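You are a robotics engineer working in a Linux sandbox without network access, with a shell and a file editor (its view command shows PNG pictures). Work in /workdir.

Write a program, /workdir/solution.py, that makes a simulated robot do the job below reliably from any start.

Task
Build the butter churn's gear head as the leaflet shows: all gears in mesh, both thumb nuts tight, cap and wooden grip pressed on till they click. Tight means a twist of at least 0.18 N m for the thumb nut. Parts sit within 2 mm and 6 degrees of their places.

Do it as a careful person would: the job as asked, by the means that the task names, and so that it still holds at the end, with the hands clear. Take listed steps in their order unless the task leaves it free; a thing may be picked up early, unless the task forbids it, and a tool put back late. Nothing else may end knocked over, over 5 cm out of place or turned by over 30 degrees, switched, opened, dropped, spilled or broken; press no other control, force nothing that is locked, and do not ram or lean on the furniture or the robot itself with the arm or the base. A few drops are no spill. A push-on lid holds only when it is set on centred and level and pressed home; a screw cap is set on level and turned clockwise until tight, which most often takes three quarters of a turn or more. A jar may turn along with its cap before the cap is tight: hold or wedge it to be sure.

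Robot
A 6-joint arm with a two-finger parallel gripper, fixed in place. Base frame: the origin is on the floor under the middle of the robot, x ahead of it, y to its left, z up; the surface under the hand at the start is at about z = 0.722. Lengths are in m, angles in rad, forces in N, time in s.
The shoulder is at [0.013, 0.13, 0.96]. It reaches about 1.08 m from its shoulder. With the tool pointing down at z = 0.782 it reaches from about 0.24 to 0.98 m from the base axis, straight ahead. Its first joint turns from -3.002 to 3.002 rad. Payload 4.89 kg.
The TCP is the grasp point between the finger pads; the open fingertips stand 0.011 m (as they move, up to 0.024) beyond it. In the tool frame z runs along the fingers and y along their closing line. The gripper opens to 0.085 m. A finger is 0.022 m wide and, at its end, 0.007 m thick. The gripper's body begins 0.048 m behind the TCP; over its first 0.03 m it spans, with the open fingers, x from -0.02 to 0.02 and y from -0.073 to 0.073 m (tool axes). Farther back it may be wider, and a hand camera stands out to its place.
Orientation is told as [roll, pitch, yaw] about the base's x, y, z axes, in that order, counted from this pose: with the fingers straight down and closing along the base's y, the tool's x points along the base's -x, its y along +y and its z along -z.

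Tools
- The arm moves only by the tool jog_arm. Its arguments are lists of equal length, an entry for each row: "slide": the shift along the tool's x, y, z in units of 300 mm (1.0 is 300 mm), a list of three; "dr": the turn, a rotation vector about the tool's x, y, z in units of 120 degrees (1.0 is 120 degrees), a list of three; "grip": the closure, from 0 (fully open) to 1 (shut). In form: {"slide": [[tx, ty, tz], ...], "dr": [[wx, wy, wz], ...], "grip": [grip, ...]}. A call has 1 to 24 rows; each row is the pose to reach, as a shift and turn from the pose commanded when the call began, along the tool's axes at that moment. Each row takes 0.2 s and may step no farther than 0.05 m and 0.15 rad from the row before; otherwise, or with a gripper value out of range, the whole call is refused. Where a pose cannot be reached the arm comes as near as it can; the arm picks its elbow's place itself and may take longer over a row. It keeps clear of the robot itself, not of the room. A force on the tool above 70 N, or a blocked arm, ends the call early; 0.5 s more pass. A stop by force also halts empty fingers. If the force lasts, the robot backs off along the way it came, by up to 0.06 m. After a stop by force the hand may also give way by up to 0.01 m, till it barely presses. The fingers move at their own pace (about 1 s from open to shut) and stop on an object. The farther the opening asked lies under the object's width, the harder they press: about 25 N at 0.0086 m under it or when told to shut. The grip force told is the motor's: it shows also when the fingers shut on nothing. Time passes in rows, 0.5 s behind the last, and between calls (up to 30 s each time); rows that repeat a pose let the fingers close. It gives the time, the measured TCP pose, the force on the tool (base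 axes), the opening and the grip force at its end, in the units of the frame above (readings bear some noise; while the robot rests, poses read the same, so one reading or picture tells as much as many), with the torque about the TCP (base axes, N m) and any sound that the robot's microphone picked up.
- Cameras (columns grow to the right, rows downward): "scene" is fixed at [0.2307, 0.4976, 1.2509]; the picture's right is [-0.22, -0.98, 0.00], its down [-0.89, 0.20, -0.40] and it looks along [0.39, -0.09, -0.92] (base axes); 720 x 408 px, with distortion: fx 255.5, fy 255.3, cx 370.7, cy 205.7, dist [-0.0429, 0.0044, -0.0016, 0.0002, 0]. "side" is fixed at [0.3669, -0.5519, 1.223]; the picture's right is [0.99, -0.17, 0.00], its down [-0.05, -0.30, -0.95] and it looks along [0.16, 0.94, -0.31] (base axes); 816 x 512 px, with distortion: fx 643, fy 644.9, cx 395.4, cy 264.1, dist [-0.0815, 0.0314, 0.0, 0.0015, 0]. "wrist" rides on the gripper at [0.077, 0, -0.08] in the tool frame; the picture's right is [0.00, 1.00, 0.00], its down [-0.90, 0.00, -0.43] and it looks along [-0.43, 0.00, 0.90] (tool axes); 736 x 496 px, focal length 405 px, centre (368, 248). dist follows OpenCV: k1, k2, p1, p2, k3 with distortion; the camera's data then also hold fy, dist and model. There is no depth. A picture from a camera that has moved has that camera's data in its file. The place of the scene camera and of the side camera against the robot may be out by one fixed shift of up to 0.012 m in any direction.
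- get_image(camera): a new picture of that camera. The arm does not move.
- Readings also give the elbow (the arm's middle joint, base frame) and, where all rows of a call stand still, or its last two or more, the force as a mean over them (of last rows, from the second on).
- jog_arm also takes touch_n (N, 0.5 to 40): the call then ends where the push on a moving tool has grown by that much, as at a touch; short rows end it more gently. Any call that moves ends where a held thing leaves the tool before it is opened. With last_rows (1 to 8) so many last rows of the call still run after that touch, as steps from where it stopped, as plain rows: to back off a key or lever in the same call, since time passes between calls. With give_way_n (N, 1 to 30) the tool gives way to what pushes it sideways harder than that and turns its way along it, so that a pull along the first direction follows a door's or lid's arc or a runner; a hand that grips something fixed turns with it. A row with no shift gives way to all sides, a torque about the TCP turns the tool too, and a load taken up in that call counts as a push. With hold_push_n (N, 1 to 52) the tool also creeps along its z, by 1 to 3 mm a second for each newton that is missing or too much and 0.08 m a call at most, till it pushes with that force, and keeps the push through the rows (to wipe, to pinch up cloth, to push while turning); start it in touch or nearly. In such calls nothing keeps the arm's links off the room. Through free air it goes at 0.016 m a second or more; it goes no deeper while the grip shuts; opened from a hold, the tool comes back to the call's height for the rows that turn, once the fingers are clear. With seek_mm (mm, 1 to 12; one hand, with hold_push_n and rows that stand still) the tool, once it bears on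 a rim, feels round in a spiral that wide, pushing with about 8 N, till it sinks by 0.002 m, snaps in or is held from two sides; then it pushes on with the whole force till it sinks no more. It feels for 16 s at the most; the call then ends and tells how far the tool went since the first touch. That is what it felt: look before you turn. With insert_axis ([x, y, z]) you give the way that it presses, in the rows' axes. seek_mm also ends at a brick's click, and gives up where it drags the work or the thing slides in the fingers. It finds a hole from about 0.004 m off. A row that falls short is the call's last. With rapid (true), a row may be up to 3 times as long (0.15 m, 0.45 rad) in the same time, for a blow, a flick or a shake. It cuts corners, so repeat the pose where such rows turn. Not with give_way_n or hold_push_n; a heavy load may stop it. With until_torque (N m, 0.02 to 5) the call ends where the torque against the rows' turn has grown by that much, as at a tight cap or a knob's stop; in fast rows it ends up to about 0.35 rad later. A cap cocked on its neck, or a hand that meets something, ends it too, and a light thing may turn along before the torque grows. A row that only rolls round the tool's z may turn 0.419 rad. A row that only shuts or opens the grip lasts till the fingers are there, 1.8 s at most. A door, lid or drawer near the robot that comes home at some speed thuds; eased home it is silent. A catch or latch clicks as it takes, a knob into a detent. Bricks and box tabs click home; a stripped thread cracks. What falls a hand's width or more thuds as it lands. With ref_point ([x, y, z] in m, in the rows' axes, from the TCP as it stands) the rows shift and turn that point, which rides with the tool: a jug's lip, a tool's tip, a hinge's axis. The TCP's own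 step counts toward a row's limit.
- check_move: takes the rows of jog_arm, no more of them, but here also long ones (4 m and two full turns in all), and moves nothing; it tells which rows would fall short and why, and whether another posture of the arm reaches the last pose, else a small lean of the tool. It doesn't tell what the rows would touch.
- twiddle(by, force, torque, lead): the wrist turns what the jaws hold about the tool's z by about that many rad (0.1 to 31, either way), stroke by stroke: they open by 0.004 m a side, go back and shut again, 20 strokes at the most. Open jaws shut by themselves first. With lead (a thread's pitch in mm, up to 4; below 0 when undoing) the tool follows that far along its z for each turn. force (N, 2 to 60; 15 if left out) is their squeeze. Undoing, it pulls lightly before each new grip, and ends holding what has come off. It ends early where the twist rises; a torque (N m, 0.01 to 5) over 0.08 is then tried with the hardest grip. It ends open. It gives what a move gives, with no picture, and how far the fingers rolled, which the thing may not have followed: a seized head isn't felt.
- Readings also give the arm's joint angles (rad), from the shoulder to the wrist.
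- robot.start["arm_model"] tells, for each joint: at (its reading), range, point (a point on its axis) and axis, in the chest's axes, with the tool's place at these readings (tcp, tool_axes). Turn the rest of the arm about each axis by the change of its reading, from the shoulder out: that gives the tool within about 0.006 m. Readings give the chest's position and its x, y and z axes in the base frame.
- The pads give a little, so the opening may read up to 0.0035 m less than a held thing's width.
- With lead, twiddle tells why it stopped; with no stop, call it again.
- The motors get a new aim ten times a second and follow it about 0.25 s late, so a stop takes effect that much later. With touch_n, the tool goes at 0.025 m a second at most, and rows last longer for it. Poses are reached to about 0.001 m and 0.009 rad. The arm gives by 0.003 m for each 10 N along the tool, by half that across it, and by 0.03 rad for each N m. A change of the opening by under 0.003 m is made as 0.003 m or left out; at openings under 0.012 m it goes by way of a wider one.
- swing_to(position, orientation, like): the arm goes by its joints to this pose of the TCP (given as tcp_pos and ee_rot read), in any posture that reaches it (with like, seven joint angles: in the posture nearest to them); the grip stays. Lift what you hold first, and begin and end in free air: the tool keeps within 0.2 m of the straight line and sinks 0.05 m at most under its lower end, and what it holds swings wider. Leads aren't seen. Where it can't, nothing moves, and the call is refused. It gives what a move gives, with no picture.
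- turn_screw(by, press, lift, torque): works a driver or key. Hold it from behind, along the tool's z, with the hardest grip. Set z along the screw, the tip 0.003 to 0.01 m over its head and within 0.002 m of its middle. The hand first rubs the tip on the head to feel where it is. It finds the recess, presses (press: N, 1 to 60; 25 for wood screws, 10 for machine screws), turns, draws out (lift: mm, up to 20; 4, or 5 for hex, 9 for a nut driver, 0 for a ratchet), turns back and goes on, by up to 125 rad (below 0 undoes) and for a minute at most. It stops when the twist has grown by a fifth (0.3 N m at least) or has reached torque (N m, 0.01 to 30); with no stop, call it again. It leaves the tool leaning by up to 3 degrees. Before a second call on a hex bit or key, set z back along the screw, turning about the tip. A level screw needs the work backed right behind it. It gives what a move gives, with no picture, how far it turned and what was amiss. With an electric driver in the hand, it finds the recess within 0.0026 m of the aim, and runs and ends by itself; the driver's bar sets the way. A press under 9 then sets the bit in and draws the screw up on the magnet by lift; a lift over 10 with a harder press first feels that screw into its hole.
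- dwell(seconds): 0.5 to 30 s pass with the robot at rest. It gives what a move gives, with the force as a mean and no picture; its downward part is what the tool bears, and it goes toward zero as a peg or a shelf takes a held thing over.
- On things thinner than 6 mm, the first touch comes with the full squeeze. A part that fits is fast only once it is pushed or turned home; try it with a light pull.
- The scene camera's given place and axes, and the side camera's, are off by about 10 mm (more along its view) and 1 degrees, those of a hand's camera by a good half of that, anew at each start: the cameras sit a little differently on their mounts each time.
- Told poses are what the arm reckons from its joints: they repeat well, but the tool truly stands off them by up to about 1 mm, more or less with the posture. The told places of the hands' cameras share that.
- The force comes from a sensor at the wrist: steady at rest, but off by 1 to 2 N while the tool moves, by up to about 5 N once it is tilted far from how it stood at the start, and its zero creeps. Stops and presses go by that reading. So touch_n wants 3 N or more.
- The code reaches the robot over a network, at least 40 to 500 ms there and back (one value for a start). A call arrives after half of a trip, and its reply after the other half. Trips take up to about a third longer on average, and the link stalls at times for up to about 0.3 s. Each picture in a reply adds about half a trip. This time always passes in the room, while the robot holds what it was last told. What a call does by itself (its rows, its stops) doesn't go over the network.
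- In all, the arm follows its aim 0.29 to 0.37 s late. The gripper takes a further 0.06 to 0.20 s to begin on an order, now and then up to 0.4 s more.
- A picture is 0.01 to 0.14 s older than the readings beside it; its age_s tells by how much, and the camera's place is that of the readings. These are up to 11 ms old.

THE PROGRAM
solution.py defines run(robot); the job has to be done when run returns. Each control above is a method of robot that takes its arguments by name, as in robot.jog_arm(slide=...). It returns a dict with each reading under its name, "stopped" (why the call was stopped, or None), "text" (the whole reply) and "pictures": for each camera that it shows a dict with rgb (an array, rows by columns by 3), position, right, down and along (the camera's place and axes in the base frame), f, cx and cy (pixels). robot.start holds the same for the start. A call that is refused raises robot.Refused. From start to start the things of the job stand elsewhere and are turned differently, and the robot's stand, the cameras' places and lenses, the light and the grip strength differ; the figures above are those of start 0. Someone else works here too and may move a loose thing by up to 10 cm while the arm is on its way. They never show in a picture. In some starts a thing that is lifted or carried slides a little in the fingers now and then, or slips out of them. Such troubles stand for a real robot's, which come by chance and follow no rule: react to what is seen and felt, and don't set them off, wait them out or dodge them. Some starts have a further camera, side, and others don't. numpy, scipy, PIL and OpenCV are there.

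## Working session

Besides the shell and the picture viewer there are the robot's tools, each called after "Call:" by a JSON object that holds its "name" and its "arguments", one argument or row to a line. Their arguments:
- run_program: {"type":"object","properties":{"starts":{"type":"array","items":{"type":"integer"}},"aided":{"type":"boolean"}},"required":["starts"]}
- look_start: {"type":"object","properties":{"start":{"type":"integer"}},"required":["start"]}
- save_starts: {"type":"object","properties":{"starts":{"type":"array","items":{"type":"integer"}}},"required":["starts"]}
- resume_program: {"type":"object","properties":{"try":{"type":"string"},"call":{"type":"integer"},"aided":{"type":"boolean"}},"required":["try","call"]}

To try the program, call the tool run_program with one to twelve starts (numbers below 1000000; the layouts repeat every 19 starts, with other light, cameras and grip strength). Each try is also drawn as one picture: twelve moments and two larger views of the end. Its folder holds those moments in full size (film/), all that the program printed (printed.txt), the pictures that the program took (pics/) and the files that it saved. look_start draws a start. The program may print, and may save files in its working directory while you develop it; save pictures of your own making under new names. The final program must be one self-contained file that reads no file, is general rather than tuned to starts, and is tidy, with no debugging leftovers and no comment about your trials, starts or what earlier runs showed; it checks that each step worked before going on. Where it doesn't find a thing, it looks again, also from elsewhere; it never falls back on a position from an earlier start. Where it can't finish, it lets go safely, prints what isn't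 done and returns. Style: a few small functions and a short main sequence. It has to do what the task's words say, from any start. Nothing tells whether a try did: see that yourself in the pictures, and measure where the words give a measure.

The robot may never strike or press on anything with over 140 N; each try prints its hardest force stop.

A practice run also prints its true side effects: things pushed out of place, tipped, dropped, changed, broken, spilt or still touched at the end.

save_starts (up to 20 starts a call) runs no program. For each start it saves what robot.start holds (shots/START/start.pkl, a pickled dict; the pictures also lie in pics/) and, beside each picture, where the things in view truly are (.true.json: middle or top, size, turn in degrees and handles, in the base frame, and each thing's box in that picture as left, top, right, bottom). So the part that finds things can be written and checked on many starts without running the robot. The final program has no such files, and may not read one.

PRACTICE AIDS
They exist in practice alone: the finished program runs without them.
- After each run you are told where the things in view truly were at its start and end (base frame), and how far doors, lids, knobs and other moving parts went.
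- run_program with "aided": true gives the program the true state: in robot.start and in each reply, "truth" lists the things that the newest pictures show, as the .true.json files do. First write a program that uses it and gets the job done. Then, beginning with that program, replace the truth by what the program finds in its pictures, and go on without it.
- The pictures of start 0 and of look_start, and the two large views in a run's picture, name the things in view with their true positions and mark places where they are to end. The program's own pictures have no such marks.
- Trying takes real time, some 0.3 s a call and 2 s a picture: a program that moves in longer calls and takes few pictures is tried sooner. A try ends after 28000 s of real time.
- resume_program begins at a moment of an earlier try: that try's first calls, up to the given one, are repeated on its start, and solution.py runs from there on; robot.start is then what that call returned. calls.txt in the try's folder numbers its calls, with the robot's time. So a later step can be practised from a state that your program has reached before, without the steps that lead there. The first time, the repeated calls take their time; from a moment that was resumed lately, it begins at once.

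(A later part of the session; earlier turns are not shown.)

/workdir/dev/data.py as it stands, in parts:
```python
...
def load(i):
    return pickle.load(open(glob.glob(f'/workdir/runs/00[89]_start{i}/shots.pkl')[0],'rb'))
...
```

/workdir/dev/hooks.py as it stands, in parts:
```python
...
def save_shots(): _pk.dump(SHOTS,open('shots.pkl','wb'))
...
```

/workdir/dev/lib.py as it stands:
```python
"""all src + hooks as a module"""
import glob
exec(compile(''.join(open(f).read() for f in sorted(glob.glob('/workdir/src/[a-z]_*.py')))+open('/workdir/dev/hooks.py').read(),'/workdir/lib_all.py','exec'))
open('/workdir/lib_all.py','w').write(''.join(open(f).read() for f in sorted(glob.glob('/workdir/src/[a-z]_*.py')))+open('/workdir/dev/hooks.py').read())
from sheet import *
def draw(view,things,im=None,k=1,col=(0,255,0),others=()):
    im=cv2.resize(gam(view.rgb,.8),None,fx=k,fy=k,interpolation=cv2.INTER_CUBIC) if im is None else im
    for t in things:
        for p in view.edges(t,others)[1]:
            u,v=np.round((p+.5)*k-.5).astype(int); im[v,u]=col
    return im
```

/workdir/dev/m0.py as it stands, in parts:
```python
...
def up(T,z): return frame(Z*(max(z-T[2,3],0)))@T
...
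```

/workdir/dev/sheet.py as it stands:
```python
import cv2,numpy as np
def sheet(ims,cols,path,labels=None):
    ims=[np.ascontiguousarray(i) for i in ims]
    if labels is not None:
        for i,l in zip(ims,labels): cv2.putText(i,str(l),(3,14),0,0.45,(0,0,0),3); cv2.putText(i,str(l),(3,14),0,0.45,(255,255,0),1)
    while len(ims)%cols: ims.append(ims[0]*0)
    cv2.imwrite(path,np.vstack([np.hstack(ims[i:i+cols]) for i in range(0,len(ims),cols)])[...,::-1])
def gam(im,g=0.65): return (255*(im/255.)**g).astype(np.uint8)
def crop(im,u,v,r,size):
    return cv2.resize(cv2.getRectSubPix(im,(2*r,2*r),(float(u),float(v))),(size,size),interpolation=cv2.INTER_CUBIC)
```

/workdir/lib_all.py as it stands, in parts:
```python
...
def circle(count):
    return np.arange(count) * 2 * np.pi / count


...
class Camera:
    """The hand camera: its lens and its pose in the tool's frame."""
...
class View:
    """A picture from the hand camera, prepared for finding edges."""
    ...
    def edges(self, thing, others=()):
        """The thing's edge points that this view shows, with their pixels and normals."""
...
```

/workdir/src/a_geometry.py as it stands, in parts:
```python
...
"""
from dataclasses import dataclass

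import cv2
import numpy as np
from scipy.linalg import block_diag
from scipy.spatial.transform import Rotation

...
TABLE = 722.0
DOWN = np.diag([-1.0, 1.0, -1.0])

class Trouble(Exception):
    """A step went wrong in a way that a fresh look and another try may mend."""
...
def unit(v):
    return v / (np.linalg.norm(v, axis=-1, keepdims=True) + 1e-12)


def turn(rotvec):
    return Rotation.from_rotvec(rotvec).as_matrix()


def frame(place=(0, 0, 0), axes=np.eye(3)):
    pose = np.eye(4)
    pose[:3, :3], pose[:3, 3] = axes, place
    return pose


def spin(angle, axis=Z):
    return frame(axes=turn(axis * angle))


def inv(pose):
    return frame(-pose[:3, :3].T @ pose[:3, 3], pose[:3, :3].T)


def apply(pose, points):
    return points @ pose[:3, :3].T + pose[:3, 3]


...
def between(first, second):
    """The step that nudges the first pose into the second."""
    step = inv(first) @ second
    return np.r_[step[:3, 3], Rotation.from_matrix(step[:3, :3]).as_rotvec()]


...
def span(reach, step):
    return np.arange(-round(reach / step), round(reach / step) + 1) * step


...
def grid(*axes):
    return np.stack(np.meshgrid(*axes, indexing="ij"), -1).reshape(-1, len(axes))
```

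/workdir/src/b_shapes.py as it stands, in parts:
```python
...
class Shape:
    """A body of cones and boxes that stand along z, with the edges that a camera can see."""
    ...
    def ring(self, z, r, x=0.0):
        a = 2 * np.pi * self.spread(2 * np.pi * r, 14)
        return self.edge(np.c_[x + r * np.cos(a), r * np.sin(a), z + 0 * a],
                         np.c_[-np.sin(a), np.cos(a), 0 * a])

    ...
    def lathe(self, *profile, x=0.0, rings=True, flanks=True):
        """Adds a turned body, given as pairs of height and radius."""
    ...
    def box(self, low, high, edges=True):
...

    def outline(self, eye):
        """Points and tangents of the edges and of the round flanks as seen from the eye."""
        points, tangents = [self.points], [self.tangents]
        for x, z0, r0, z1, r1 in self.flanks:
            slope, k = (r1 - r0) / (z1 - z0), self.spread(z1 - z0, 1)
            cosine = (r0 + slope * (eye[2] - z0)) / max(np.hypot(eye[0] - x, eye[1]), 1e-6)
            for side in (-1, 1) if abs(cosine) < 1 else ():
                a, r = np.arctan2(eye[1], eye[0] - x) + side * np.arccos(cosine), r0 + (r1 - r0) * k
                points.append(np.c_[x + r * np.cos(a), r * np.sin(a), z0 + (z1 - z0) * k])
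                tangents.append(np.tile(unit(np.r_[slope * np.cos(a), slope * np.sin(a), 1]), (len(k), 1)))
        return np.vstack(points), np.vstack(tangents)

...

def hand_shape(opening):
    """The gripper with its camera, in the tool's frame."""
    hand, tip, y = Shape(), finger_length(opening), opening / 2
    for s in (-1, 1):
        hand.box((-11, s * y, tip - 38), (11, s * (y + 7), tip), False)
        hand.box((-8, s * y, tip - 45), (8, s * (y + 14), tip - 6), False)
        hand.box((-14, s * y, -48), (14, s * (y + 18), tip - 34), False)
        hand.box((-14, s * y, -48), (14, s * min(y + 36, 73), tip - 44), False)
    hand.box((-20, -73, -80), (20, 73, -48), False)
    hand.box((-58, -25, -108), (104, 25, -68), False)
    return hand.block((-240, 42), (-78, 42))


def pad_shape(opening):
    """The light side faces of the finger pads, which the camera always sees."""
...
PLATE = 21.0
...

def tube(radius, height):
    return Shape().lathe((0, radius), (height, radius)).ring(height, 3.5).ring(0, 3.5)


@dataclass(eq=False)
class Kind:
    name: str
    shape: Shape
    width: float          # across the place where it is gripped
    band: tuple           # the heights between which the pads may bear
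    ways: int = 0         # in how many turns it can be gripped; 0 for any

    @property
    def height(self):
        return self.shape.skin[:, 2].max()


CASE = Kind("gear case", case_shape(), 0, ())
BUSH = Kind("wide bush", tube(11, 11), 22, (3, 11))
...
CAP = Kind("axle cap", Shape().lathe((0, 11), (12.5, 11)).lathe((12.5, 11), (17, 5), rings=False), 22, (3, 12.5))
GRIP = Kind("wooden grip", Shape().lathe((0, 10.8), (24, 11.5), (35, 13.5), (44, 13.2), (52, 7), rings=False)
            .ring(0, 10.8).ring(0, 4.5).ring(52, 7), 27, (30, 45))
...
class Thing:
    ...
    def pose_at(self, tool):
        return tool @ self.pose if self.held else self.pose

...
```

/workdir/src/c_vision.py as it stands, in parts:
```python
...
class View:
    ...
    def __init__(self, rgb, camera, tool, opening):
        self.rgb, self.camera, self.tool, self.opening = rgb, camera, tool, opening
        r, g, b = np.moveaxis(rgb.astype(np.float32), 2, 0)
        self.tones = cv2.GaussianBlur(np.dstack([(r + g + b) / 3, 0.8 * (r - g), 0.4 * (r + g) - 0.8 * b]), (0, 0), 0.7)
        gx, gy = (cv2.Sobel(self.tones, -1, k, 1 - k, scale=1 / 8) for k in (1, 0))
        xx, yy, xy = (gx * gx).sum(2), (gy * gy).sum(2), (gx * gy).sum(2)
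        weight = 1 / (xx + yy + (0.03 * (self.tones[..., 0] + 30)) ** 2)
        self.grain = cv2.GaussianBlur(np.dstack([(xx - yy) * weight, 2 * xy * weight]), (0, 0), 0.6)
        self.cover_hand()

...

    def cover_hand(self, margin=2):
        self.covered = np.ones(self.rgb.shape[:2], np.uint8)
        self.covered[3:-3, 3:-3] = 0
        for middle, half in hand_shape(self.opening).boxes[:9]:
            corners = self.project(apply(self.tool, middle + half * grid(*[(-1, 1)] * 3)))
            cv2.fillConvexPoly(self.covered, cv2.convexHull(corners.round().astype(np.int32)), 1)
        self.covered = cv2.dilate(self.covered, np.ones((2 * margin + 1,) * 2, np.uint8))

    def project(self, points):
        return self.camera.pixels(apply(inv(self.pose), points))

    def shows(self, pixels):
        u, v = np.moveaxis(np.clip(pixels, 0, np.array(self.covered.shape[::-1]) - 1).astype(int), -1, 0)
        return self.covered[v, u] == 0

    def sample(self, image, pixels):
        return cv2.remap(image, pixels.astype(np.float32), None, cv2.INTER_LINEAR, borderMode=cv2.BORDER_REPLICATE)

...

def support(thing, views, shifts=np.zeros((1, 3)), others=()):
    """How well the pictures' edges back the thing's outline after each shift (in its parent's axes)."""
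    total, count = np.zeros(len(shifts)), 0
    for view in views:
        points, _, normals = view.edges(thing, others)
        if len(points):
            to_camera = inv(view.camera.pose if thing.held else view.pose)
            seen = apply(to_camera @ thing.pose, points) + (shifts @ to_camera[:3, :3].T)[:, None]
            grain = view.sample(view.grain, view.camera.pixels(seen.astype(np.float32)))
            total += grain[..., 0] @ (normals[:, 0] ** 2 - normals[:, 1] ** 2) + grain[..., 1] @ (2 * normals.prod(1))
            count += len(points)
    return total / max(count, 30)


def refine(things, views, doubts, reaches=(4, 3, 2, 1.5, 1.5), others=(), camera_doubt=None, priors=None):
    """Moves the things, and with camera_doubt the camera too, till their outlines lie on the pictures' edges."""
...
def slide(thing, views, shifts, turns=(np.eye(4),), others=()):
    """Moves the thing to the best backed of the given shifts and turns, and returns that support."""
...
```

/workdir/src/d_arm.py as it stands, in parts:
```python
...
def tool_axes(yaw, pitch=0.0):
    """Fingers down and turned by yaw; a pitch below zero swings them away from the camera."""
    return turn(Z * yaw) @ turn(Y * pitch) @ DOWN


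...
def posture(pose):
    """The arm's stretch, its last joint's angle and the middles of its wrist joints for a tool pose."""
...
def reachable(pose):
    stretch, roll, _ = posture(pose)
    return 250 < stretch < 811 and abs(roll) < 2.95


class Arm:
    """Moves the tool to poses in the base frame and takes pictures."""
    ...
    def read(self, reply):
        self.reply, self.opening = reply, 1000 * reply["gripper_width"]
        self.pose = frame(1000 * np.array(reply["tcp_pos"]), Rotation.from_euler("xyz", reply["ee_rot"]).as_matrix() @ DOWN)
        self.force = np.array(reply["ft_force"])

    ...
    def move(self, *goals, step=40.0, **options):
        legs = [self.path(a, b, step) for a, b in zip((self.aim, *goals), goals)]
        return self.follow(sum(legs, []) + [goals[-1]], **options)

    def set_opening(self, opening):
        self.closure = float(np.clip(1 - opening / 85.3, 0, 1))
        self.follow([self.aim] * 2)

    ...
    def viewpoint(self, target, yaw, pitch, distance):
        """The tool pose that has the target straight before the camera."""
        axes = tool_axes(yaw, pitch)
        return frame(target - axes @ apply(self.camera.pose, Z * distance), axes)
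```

View /workdir/pics/t.png

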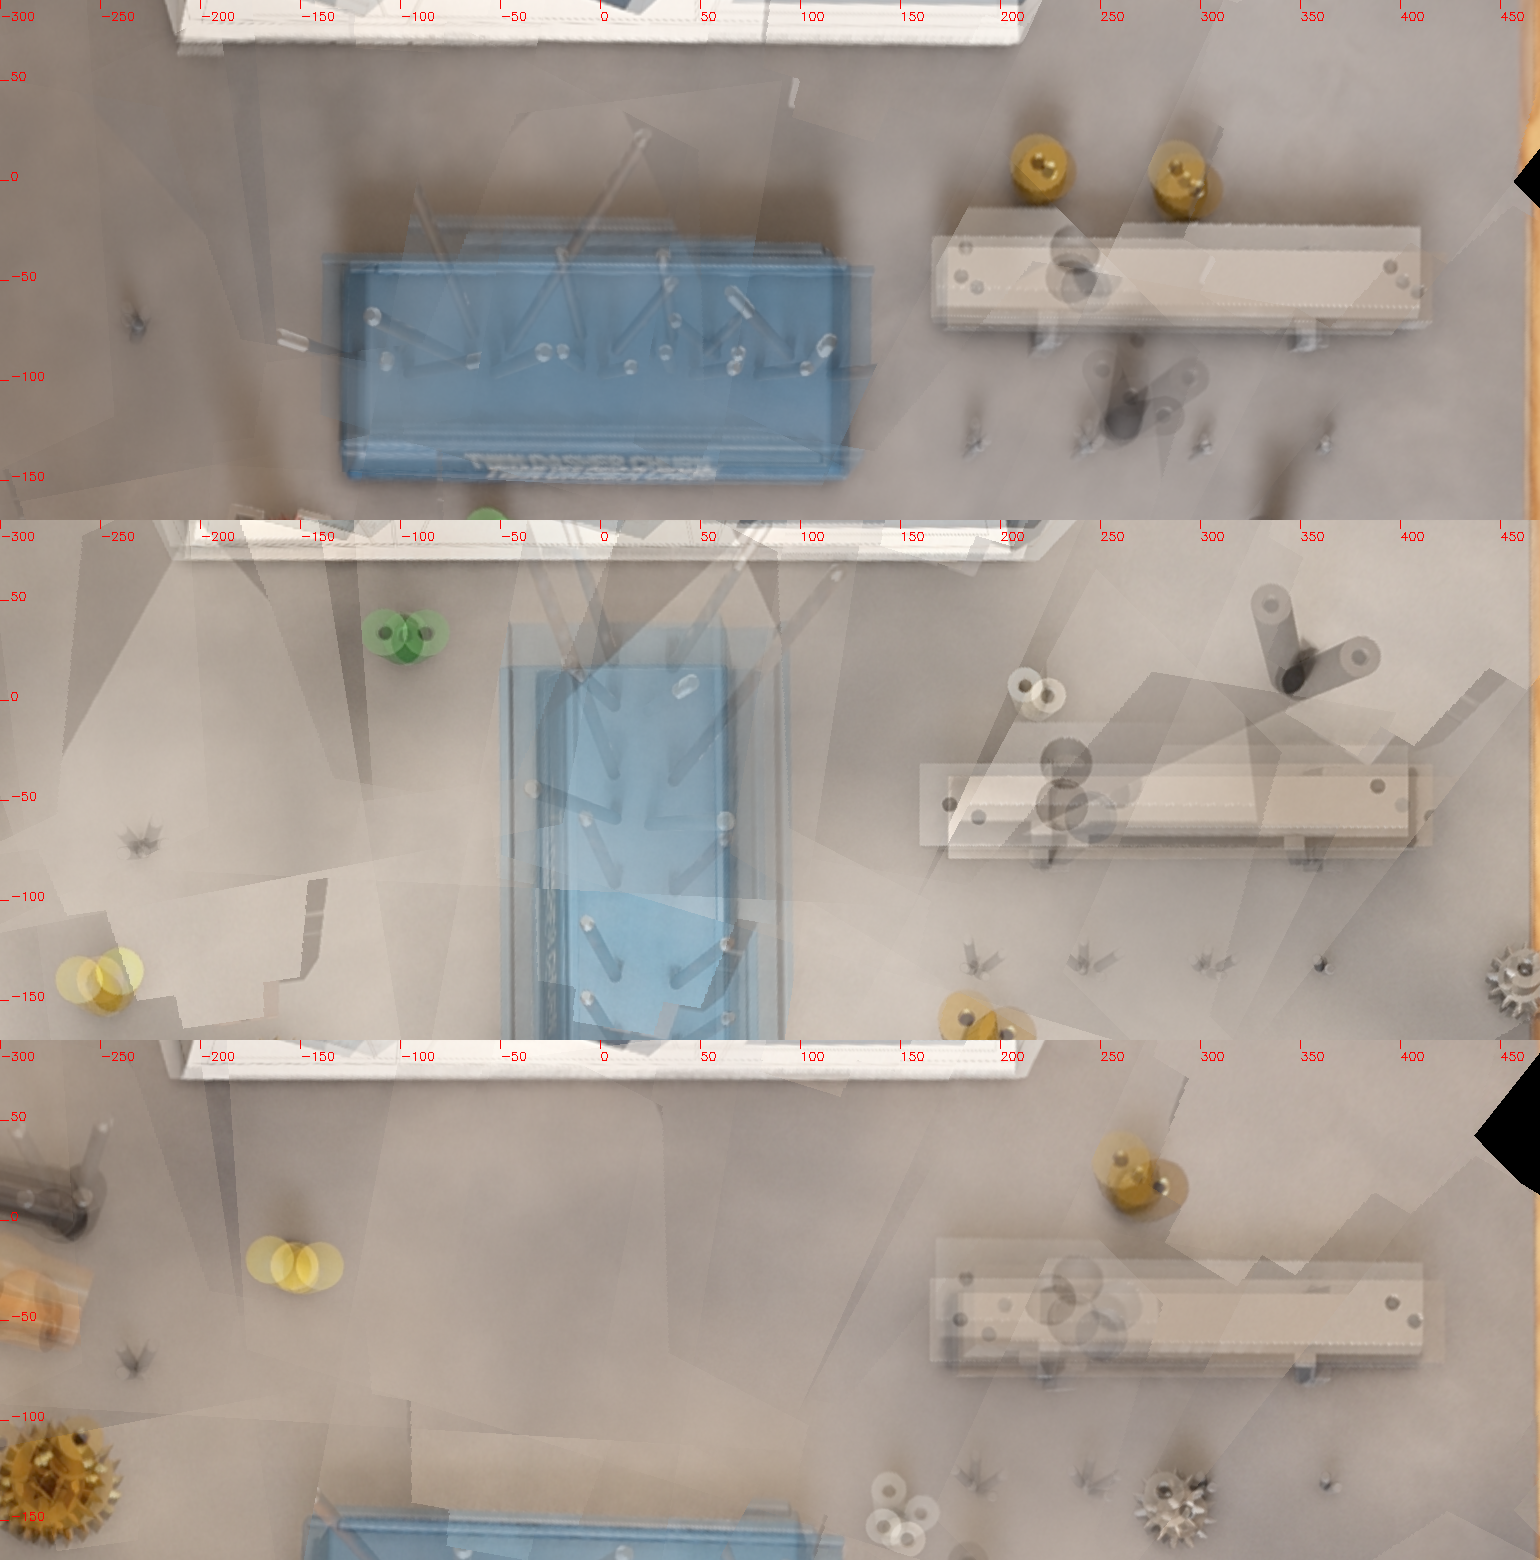

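```bash
cd /workdir && ./py - <<'E'
import re
p='/workdir/src/b_shapes.py'; s=open(p).read()
a=s.index('GRIP = Kind'); b=s.index('@dataclass(eq=False)\nclass Thing')
s=s[:a]+'''GRIP = Kind("wooden grip", Shape().lathe((0, 10.8), (25, 10.7), (35.5, 13.3), (45.5, 13.4), (52, 6.4), rings=False)
            .ring(0, 10.8).ring(0, 4.4).ring(52, 6.4), 26.8, (35.5, 45.5))


'''+s[b:]
s=s.replace('''def tube(radius''','''def board_shape():
    """The work board with its pegs and the two blocks that the bridge lies on."""
    board = Shape(6).box((-470, -260, 0), (470, 260, 9))
    for x in (223, 353):
        board.box((x - 6, -83, 9), (x + 6, -37, 21), False)
    for x, y in (-232, -72), (187, -132), (242, -132), (302, -132), (362, -132):
        board.box((x - 3, y - 3, 9), (x + 3, y + 3, 19), False)
    return board


def tube(radius''')
s=s.replace('''CASE = Kind(''','''BOARD = Kind("work board", board_shape(), 0, ())
LEAFLET = Kind("leaflet", Shape().box((-213, 0, 0), (213, 8, 302), False), 0, ())
LEAFLET_ON_BOARD = frame((0, 64, 9)) @ spin(-0.47, X)
CASE = Kind(''')
s=s.replace('''def hand_shape(opening):''','''@cache
def hand_shape(opening):''')
s=s.replace('''    def outline(self, eye):''','''    @property
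    def corners(self):
        return np.vstack([middle + half * grid(*[(-1, 1)] * 3) for middle, half in self.boxes])

    def outline(self, eye):''')
open(p,'w').write(s)
p='/workdir/src/a_geometry.py'; s=open(p).read()
s=s.replace('from dataclasses import dataclass\n','from dataclasses import dataclass\nfrom functools import cache\n')
open(p,'w').write(s)
p='/workdir/src/c_vision.py'; s=open(p).read()
a=s.index('    def cover_hand'); b=s.index('    def project')
s=s[:a]+'''    def cover_hand(self):
        self.covered = np.ones(self.rgb.shape[:2], np.uint8)
        self.covered[3:-3, 3:-3] = 0
        for corners in hand_shape(round(self.opening)).corners.reshape(-1, 8, 3)[:9]:
            self.cover(apply(self.tool, corners))

    def cover(self, points):
        """Marks the pixels that a convex body takes up as not to be used."""
        seen = apply(inv(self.pose), points)
        if (seen[:, 2] > 20).any():
            hull = cv2.convexHull(self.camera.pixels(seen[seen[:, 2] > 20]).round().astype(np.int32))
            cv2.polylines(cv2.fillConvexPoly(self.covered, hull, 1), [hull], True, 1, 3)

'''+s[b:]
s=s.replace('''def support(thing''','''def top_view(views, images, points):
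    """The mean of the views' images at the given points; zero where no view shows them."""
    total = count = 0
    for view, image in zip(views, images):
        pixels = view.project(points)
        total, count = total + view.sample(image, pixels) * view.shows(pixels), count + view.shows(pixels)
    return (total / np.maximum(count, 1)).astype(np.float32)


def find_rectangle(views, images, half, height, centre, reach, step):
    """The level rectangle within which the images are 1 and round which they are -1, and how well it fits."""
    axis, cells = span(reach, step), span(np.hypot(*half) + 5 * step, step)
    points = (grid(axis, axis, [height]) + (*centre[:2], 0)).reshape(len(axis), -1, 3)
    plan, fits = top_view(views, images, points), []
    for yaw in span(np.pi / 2, 0.025):
        gap = (abs(grid(cells, cells) @ turn(Z * yaw)[:2, :2]) - half).max(1)
        rim = (-np.sign(gap) * (abs(gap) < 5 * step)).reshape(len(cells), -1)
        score = cv2.filter2D(plan, -1, rim / abs(rim).sum(), borderType=cv2.BORDER_CONSTANT)
        fits.append((score.max(), frame(points.reshape(-1, 3)[score.argmax()], turn(Z * yaw))))
    return max(fits, key=lambda fit: fit[0])


def support(thing''')
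s=s.replace('''    def sample(self''','''    def warmth(self):
        """Logarithm of red over blue: high on wood, near zero on grey, low on the blue case."""
        return np.log((self.rgb[..., 0] + np.float32(4)) / (self.rgb[..., 2] + np.float32(4)))

    def sample(self''')
open(p,'w').write(s)
E
cat > src/e_bench.py <<'E'
# ---------------------------------------------------------------- the bench

class Bench:
    """What is known of the board, the case and the loose parts, and safe ways of moving among them."""

    def __init__(self, arm):
        self.arm, self.board, self.case, self.parts, self.held = arm, None, None, [], None

    @property
    def leaflet(self):
        return Thing(LEAFLET, self.board.pose @ LEAFLET_ON_BOARD)

    def floor(self, points):
        """The height of the table, the board or the case under each point."""
        height = np.full(points.shape[:-1], TABLE)
        for thing in filter(None, (self.board, self.case)):
            local = apply(inv(thing.pose), points)
            for middle, half in thing.kind.shape.boxes:
                over = (abs(local[..., :2] - middle[:2]) < half[:2]).all(-1)
                height = np.maximum(height, over * (points[..., 2] - local[..., 2] + middle[2] + half[2]))
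        return height

    def obstacles(self, without=None):
        """Points all over everything that the hand must keep clear of."""
        board = self.board.kind.shape
        things = [thing for thing in (self.leaflet, self.case, *self.parts) if thing and thing is not without]
        return np.vstack([apply(self.board.pose, np.vstack([board.points, board.skin[board.skin[:, 2] > 9]])),
                          *(apply(thing.pose, thing.kind.shape.skin) for thing in things)])

    def clearance(self, tool, hand, obstacles):
        """How far the hand and the wrist stay from the obstacles and the floor."""
        local, joints = apply(inv(tool), obstacles), posture(tool)[2]
        near = local[(local[:, 2] < 50) & (abs(local[:, :2]) < 130).all(1)]
        corners = apply(tool, hand.corners)
        return min(hand.distance(near).min(initial=25), (corners[:, 2] - self.floor(corners)).min(),
                   min(joints[:, 2].min() - TABLE - 20, cdist(joints, obstacles).min()) - 62)

    def room(self, tool, obstacles):
        """The clearance of the hand as it is now, with what it holds; below zero out of reach."""
        if not reachable(tool):
            return -1e3
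        room = self.clearance(tool, hand_shape(round(self.arm.opening)), obstacles)
        if self.held:
            pose, shape = self.held.pose_at(tool), self.held.kind.shape
            room = min(room, shape.distance(apply(inv(pose), obstacles)).min())
        return room

    def travel(self, goal):
        """Goes to the goal by the lowest way that is clear."""
        start, obstacles = self.arm.aim, self.obstacles()
        margin = min(14, self.room(start, obstacles) - 1, self.room(goal, obstacles) - 1)
        low = max(start[2, 3], goal[2, 3])
        for height in np.arange(low, max(low, 1080) + 1, 25):
            stops = [start, raised(start, height), raised(goal, height), goal]
            path = sum((self.arm.path(a, b, 20) for a, b in zip(stops, stops[1:])), [])
            if all(self.room(pose, obstacles) >= margin for pose in path):
                if not self.arm.move(*stops[1:]):
                    raise Trouble(f"the arm stopped on its way ({self.arm.reply['stopped']})")
                return
        raise Trouble("there is no clear way")

    def look(self):
        view = self.arm.look()
        view.cover(apply(self.leaflet.pose, LEAFLET.shape.corners))
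        return view

    def look_at(self, target, distance, yaw=0.0, pitch=0.0):
        """Looks at the target from about that distance; at yaw zero the camera is on the robot's side."""
        heading, obstacles = np.arctan2(target[1], target[0]), self.obstacles()
        options = grid(span(1.5, 0.3), span(0.6, 0.15), np.arange(0, 200, 40))
        for more_yaw, more_pitch, farther in sorted(options, key=lambda option: abs(option) @ (1, 2.1, 0.01)):
            tool = self.arm.viewpoint(target, heading + yaw + more_yaw, pitch + more_pitch, distance + farther)
            if self.room(tool, obstacles) > 20 and tool[2, 3] > TABLE + 70:
                self.travel(tool)
                return self.look()
        raise Trouble("there is no place to look from")


def raised(tool, height):
    """The tool's pose lifted to that height, and drawn in as far as the arm's reach demands."""
    tool = frame(Z * (height - tool[2, 3])) @ tool
    while posture(tool)[0] > FULL_STRETCH and np.hypot(*tool[:2, 3]) > 400:
        tool = frame(-5 * unit(tool[:3, 3] * (1, 1, 0))) @ tool
    return tool


def find_board(bench):
    """Looks round from high up for the grey board on the wooden table."""
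    arm, views = bench.arm, []
    heading = np.arctan2(arm.pose[1, 3], arm.pose[0, 3])
    arm.set_opening(WIDE_OPEN)
    arm.move(raised(arm.aim, 1130))
    for change in (0, -0.55, 0.55, 1.1, -1.1, -1.65, 1.65):
        tool = spin(heading + change) @ frame((600, 0, 1130), tool_axes(0, -0.15))
        arm.move(tool)
        views.append(arm.look())
        if len(views) >= 3:
            grey = [np.clip((0.6 - view.warmth()) / 0.15, -1, 1) for view in views]
            fit, pose = find_rectangle(views, grey, (470, 260), TABLE + 5, (0, 0), 1500, 6)
            print('board',fit,pose[:3,3])
            if fit > 0.55:
                pose = frame(-5 * Z) @ pose @ spin(np.pi * (pose[:2, 1] @ pose[:2, 3] < 0))
                bench.board = Thing(BOARD, pose)
                refine([bench.board], views, [LEVEL * 8], (8, 5, 3, 2))
                for view in views:
                    view.cover(apply(bench.leaflet.pose, LEAFLET.shape.corners))
                return views
    raise Trouble("the work board is not in sight")


def find_blue(views, centre, reach, step):
    """The case's pose from its blue plate alone; its two ends are not told apart."""
    blue = [np.clip((-0.1 - view.warmth()) / 0.1, -1, 1) for view in views]
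    fit, pose = find_rectangle(views, blue, (125, 52), TABLE + 9 + PLATE, centre, reach, step)
    print('blue',fit,pose[:3,3])
    if fit < 0.4:
        raise Trouble("the case is not in sight")
    return frame(-PLATE * Z) @ pose


def calibrate(bench):
    """Finds the camera's true place on the hand, and the case, from the finger pads and the case's pins."""
    bench.arm.set_opening(60)
    case, camera = bench.case, bench.arm.camera
    stations = [(-2.0, 0.2, 240, 30), (-1.1, -0.25, 300, -30), (-0.2, 0.25, 220, 0),
                (0.7, -0.3, 300, 40), (1.6, 0.1, 250, -40), (2.3, 0.25, 330, 0)]
    views = [bench.look_at(apply(case.pose, np.array([x, 0, 45])), distance, yaw, pitch)
             for yaw, pitch, distance, x in stations]
    pads = Thing(Kind("pads", pad_shape(bench.arm.opening), 0, ()), np.eye(4), True)
    sight = unit(11 * X + 5 * Z - camera.pose[:3, 3])
    slide(pads, views[::2], grid(span(14, 0.5), span(14, 0.5), span(14, 3.5)) @ [Y, np.cross(Y, sight), sight])
    refine([pads], views, [[3] * 3 + [1e-4] * 3])
    camera.pose, pads.pose = inv(pads.pose) @ camera.pose, np.eye(4)
    case.pose = find_blue(views, case.middle, 180, 2)
    turns = [spin(end + yaw) @ spin(tilt, Y) for end, yaw, tilt in grid((0, np.pi), span(0.03, 0.015), span(0.02, 0.02))]
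    q=slide(case, views, grid(span(7, 1), span(7, 1), span(2, 2)), turns)
    refine([case, pads], views, [[5, 5, 5, 0.02, 0.02, 0.03], [0.4] * 3 + [0.002] * 3], (4, 3, 3, 2, 2, 1.5, 1.5),
           camera_doubt=[6, 6, 6, 0.01, 0.01, 0.01])
    print('cal',q,support(case,views),support(pads,views),between(camera.told,camera.pose)*[1,1,1,57,57,57],'case',case.pose[:3,3],case.pose[:3,2])
    return views
E
./py - <<'E'
p='/workdir/src/a_geometry.py'; s=open(p).read()
s=s.replace('from scipy.spatial.transform','from scipy.spatial.distance import cdist\nfrom scipy.spatial.transform')
s=s.replace('DOWN = np','WIDE_OPEN, FULL_STRETCH = 85.3, 811\nLEVEL = np.array([1, 1, 1e-3, 1e-5, 1e-5, 0.004])   # doubt in the pose of a thing that stands level\nDOWN = np')
open(p,'w').write(s)
p='/workdir/src/d_arm.py'; s=open(p).read()
s=s.replace('< 811','<= FULL_STRETCH').replace('/ 85.3','/ WIDE_OPEN'); open(p,'w').write(s)
E
cat > dev/m5.py <<'E'
def run(robot):
    t0=_time.time()
    bench=Bench(Arm(robot))
    try:
        STATE['tag']='over'; views=find_board(bench)
        bench.case=Thing(CASE,find_blue(views,bench.board.middle,600,4))
        STATE['tag']='cal'; calibrate(bench)
        STATE['tag']='survey'; bench.arm.set_opening(WIDE_OPEN); views=[]
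        for y,xs in ((-225,(-400,-200,0,200,400)),(-50,(400,200,0,-200,-400))):
            for x in xs: views.append(bench.look_at(apply(bench.board.pose,np.array([x,y,9.])),310,0,-.1))
        refine([bench.board],views,[LEVEL*8],(8,5,3,2)); print(support(bench.board,views))
        _pk.dump((bench.board.pose,bench.case.pose,bench.arm.camera.pose),open('state.pkl','wb'))
    finally: save_shots(); print('real',_time.time()-t0,'cpu',_time.process_time())
E
./build dev/hooks.py dev/m5.py
```

```text
(no output)
```

Call:
{"name": "run_program", "arguments": {
  "starts": [19,31],
  "aided": true
}}

```text
start 19: the program ran to its end; ended at 86 s after 43 calls; force stops 0; side effects: none; picture: runs/015_start19/film.png
truly, at the start (base frame, m): gear case middle [0.602, 0.403, 0.778], turned -149.0 degrees; wide bush middle [0.523, 0.665, 0.737], turned -14.0 degrees; pinion middle [0.916, 0.188, 0.739], turned 101.0 degrees; collar middle [0.843, 0.175, 0.738], turned 72.0 degrees; pinion middle [0.511, 0.518, 0.739], turned 61.0 degrees; collar middle [0.846, 0.301, 0.738], turned -123.0 degrees; double gear middle [0.657, 0.653, 0.746], turned -110.0 degrees; drive gear middle [0.286, 0.735, 0.76], turned 111.0 degrees; pillar middle [0.765, 0.341, 0.747], turned 164.0 degrees; pillar middle [0.781, 0.594, 0.747], turned -135.0 degrees; bridge middle [0.865, 0.385, 0.746], turned -45.0 degrees; crank middle [0.358, 0.84, 0.749], turned 95.0 degrees; thumb nut middle [0.706, 0.32, 0.738], turned 148.0 degrees; thumb nut middle [0.743, 0.545, 0.738], turned -119.0 degrees; axle cap middle [0.451, 0.503, 0.735], turned -63.0 degrees; wooden grip middle [0.556, 0.78, 0.744], turned 85.0 degrees
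truly, at the end (base frame, m): gear case middle [0.602, 0.403, 0.778], turned -149.0 degrees; wide bush middle [0.523, 0.665, 0.737], turned -14.0 degrees; pinion middle [0.916, 0.188, 0.739], turned 101.0 degrees; collar middle [0.843, 0.175, 0.738], turned 72.0 degrees; pinion middle [0.511, 0.518, 0.739], turned 61.0 degrees; collar middle [0.846, 0.301, 0.738], turned -123.0 degrees; double gear middle [0.657, 0.653, 0.746], turned -110.0 degrees; drive gear middle [0.286, 0.735, 0.76], turned 111.0 degrees; pillar middle [0.765, 0.341, 0.747], turned 164.0 degrees; pillar middle [0.781, 0.594, 0.747], turned -135.0 degrees; bridge middle [0.865, 0.385, 0.746], turned -45.0 degrees; crank middle [0.358, 0.84, 0.749], turned 95.0 degrees; thumb nut middle [0.706, 0.32, 0.738], turned 148.0 degrees; thumb nut middle [0.743, 0.545, 0.738], turned -119.0 degrees; axle cap middle [0.451, 0.503, 0.735], turned -63.0 degrees; wooden grip middle [0.556, 0.78, 0.744], turned 85.0 degrees
board 0.59583694 [702. 648. 727.]
blue 0.8361623 [608.17 413.87 752.  ]
blue 0.7455858 [604.17 403.87 752.  ]
cal 0.49784119048553394 [0.64] [0.89] [-1.27 -7.25 -9.43  0.12 -0.25  0.38] case [603.38 403.66 729.07] [-0.02 -0.02  1.  ]
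[0.35]
real 70.672678232193 cpu 6.127976222

start 31: the program ran to its end; ended at 82 s after 47 calls; force stops 0; side effects: none; picture: runs/015_start31/film.png
truly, at the start (base frame, m): gear case middle [0.609, 0.445, 0.779], turned 55.0 degrees; wide bush middle [0.78, 0.51, 0.737], turned -33.0 degrees; pinion middle [0.847, 0.296, 0.739], turned -30.0 degrees; collar middle [0.661, 0.305, 0.738], turned 133.0 degrees; pinion middle [0.953, 0.059, 0.739], turned 153.0 degrees; collar middle [1.001, 0.318, 0.738], turned 19.0 degrees; double gear middle [0.577, 0.757, 0.746], turned -143.0 degrees; drive gear middle [0.435, 0.677, 0.76], turned 22.0 degrees; pillar middle [0.702, 0.337, 0.747], turned 148.0 degrees; pillar middle [0.878, 0.045, 0.731], turned 133.0 degrees; bridge middle [0.946, 0.294, 0.746], turned -46.0 degrees; crank middle [0.467, 0.814, 0.749], turned 148.0 degrees; thumb nut middle [0.937, 0.207, 0.738], turned -172.0 degrees; thumb nut middle [1.04, 0.161, 0.738], turned -52.0 degrees; axle cap middle [0.729, 0.605, 0.739], turned -53.0 degrees; wooden grip middle [0.689, 0.656, 0.744], turned 125.0 degrees
truly, at the end (base frame, m): gear case middle [0.609, 0.445, 0.779], turned 55.0 degrees; wide bush middle [0.78, 0.51, 0.737], turned -33.0 degrees; pinion middle [0.847, 0.296, 0.739], turned -30.0 degrees; collar middle [0.661, 0.305, 0.738], turned 133.0 degrees; pinion middle [0.953, 0.059, 0.739], turned 153.0 degrees; collar middle [1.001, 0.318, 0.738], turned 19.0 degrees; double gear middle [0.577, 0.757, 0.746], turned -143.0 degrees; drive gear middle [0.435, 0.677, 0.76], turned 22.0 degrees; pillar middle [0.702, 0.337, 0.747], turned 148.0 degrees; pillar middle [0.878, 0.045, 0.731], turned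 133.0 degrees; bridge middle [0.946, 0.294, 0.746], turned -46.0 degrees; crank middle [0.467, 0.814, 0.749], turned 148.0 degrees; thumb nut middle [0.937, 0.207, 0.738], turned -172.0 degrees; thumb nut middle [1.04, 0.161, 0.738], turned -52.0 degrees; axle cap middle [0.729, 0.605, 0.739], turned -53.0 degrees; wooden grip middle [0.689, 0.656, 0.744], turned 125.0 degrees
board 0.5326741 [780. 534. 727.]
board 0.53966933 [780. 534. 727.]
board 0.6145625 [780. 534. 727.]
blue 0.77260834 [599.16 437.94 752.  ]
blue 0.65713334 [611.16 445.94 752.  ]
cal 0.310195623750469 [0.57] [0.9] [-3.03  8.22  0.41 -0.26  0.44  0.52] case [610.03 445.96 729.5 ] [-0.01 -0.01  1.  ]
[0.26]
real 70.68766021728516 cpu 8.909762335
```

```bash
cd /workdir; cat >> dev/lib.py <<'E'
import pickle
def shots(run):
    return pickle.load(open(glob.glob(f'/workdir/runs/{run}/shots.pkl')[0],'rb'))
def mkcam(s,pose=None):
    cam=Camera.__new__(Camera); cam.pose,cam.told,cam.focal,cam.centre=s['cam'] if pose is None else pose,s['told'],404.6,np.array([368,248.]); return cam
def mk(s,cam=None): return View(cv2.imdecode(s['rgb'],1),cam or mkcam(s),s['tool'],s['opening'])
class FakeArm: opening=85; 
def bench_of(run):
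    S=shots(run); b,c,cam=pickle.load(open(glob.glob(f'/workdir/runs/{run}/state.pkl')[0],'rb'))[:3]
    arm=Arm.__new__(Arm); arm.camera=mkcam(S[0],cam); arm.opening=85; bench=Bench(arm); bench.board,bench.case=Thing(BOARD,b),Thing(CASE,c)
    def view(s):
        v=mk(s,arm.camera); v.cover(apply(bench.leaflet.pose,LEAFLET.shape.corners)); return v
    return bench,S,view
def small(im,k=.5): return cv2.resize(im,None,fx=k,fy=k,interpolation=cv2.INTER_AREA)[::-1,::-1]
def shade(v,im): im=im.copy(); im[v.covered>0]=(im[v.covered>0]*.6+np.array([0,0,70])).astype(np.uint8); return im
E
cat > dev/b3.py <<'E'
from lib import *
bench,S,view=bench_of('015_start19'); ims=[]
for i in [0,1,2,3,4,7,9,10,11,13,15,16]:
    v=view(S[i]); im=shade(v,gam(v.rgb,.8))
    for p in np.vstack([v.edges(t)[1] for t in (bench.board,bench.case)]): cv2.circle(im,tuple(p.round().astype(int)),1,(0,255,0),-1)
    ims.append(small(im,.66))
sheet(ims,3,'/workdir/pics/t.png'); print(bench.board.pose)
E
./py dev/b3.py
```

```text
[[  0.71   0.71  -0.   701.82]
 [ -0.71   0.71  -0.   638.92]
 [ -0.     0.     1.   722.  ]
 [  0.     0.     0.     1.  ]]
```

View /workdir/pics/t.png

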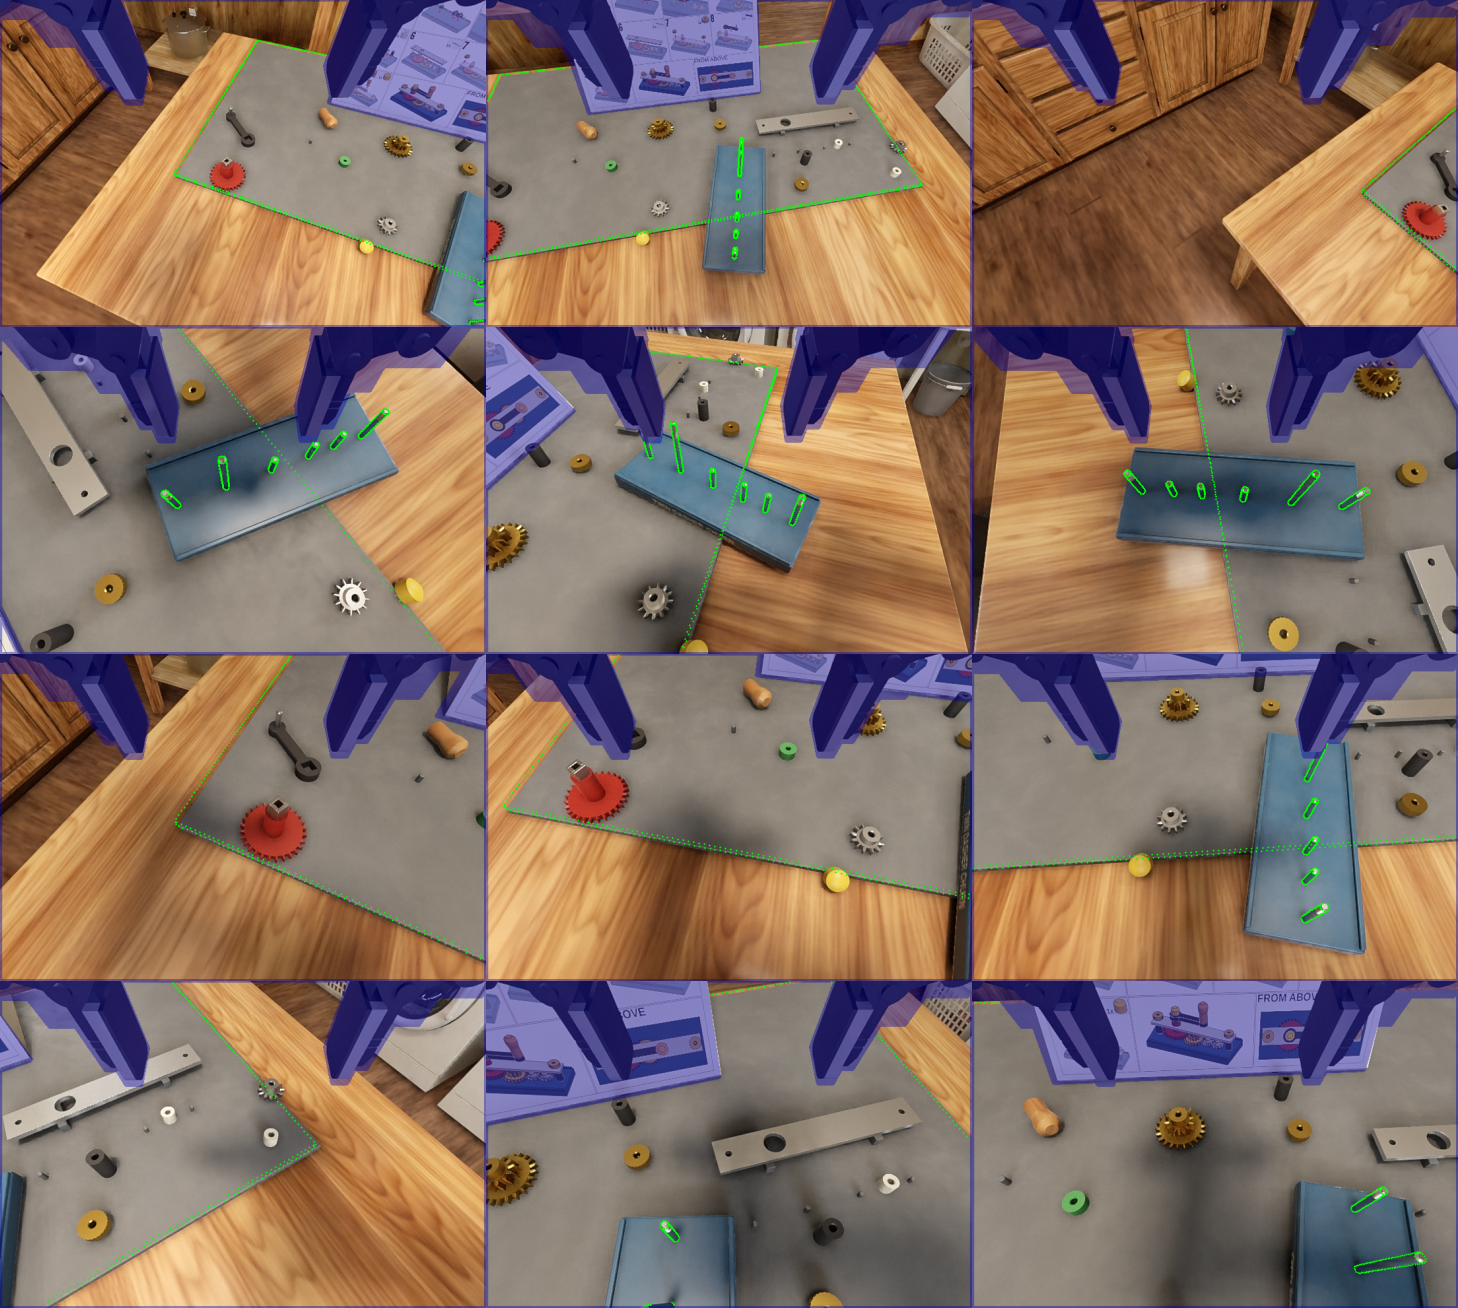

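```bash
cd /workdir && ./py - <<'E'
p='/workdir/src/c_vision.py'; s=open(p).read()
a=s.index('        self.cover_hand()'); b=s.index('    @property\n    def pose')
s=s[:a]+'''        self.covered = np.pad(np.zeros(np.subtract(r.shape, 6), np.uint8), 3, constant_values=1)
        for corners in hand_shape(round(opening)).corners.reshape(-1, 8, 3)[:9]:
            self.covered |= self.mask(apply(tool, corners))
        self.ignored = self.covered

'''+s[b:]
a=s.index('    def cover_hand'); b=s.index('    def project')
s=s[:a]+'''    def mask(self, corners):
        """The pixels that a convex body takes up."""
        seen, mask = apply(inv(self.pose), corners), np.zeros(self.rgb.shape[:2], np.uint8)
        if (seen[:, 2] > 20).any():
            hull = cv2.convexHull(self.camera.pixels(seen[seen[:, 2] > 20]).round().astype(np.int32))
            cv2.polylines(cv2.fillConvexPoly(mask, hull, 1), [hull], True, 1, 3)
        return mask

    def ignore(self, thing):
        """Keeps the thing's pixels out of searches for other things."""
        self.ignored = self.ignored | self.mask(apply(thing.pose_at(self.tool), thing.kind.shape.skin))
        return self

'''+s[b:]
a=s.index('    def shows'); b=s.index('    def warmth')
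s=s[:a]+'''    def shows(self, pixels):
        return self.sample(self.covered, pixels.reshape(1, -1, 2))[0] == 0

'''+s[b:]
s=s.replace('''        pixels = view.project(points)
        total, count = total + view.sample(image, pixels) * view.shows(pixels), count + view.shows(pixels)''','''        pixels = view.project(points)
        shown = view.sample(view.ignored, pixels) == 0
        total, count = total + view.sample(image, pixels) * shown, count + shown''')
open(p,'w').write(s)
p='/workdir/src/e_bench.py'; s=open(p).read()
s=s.replace('''        view = self.arm.look()
        view.cover(apply(self.leaflet.pose, LEAFLET.shape.corners))
        return view''','''        return self.arm.look().ignore(self.leaflet)''')
s=s.replace('''                for view in views:
                    view.cover(apply(bench.leaflet.pose, LEAFLET.shape.corners))
                return views''','''                return [view.ignore(bench.leaflet) for view in views]''')
s=s.replace("fit > 0.55:","fit > 0.62 - 0.04 * len(views):")
open(p,'w').write(s)
p='/workdir/dev/lib.py'; s=open(p).read()
s=s.replace("v=mk(s,arm.camera); v.cover(apply(bench.leaflet.pose,LEAFLET.shape.corners)); return v","return mk(s,arm.camera).ignore(bench.leaflet)").replace('v.covered','v.ignored')
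open(p,'w').write(s)
E
cat > dev/b3.py <<'E'
from lib import *
import time
for r in ('015_start19','015_start31'):
    bench,S,view=bench_of(r); V=[view(s) for s in S if s['tag']=='survey']; p=bench.board.pose.copy(); t=time.time()
    print(slide(bench.board,V,grid(span(12,1),span(12,1),[0]),[spin(a) for a in span(.015,.005)]),between(p,bench.board.pose),time.time()-t)
    refine([bench.board],V,[LEVEL*2],(2,1.5)); print(support(bench.board,V),between(p,bench.board.pose))
E
./py dev/b3.py
```

```text
0.6571507550403322 [ 4.94 -3.54  0.    0.    0.    0.  ] 0.31711435317993164
[0.66] [ 4.7 -3.7  0.  -0.   0.  -0. ]
0.6387888440156482 [-0.84  7.76 -0.    0.    0.    0.  ] 0.2873528003692627
[0.67] [-0.02  7.91 -0.    0.    0.   -0.  ]
```

```bash
cd /workdir && cat >> src/e_bench.py <<'E'


def survey(bench):
    """Pictures of the whole front of the board, where the parts lie."""
    bench.arm.set_opening(WIDE_OPEN)
    spots = [(x, -225, 9) for x in span(400, 200)] + [(-x, -50, 9) for x in span(400, 200)]
    views = [bench.look_at(spot, 310, pitch=-0.1) for spot in apply(bench.board.pose, np.array(spots))]
    slide(bench.board, views, grid(span(16, 1), span(16, 1), [0]), [spin(yaw) for yaw in span(0.02, 0.005)])
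    refine([bench.board], views, [LEVEL * 2], (2, 1.5))
    return views
E
cat > dev/m5.py <<'E'
def run(robot):
    t0=_time.time()
    bench=Bench(Arm(robot))
    try:
        STATE['tag']='over'; views=find_board(bench)
        bench.case=Thing(CASE,find_blue(views,bench.board.middle,600,4))
        STATE['tag']='cal'; calibrate(bench)
        STATE['tag']='survey'; views=survey(bench); print(support(bench.board,views))
        _pk.dump((bench.board.pose,bench.case.pose,bench.arm.camera.pose),open('state.pkl','wb'))
    finally: save_shots(); print('real',_time.time()-t0,'cpu',_time.process_time())
E
./build dev/hooks.py dev/m5.py
```

```text
(no output)
```

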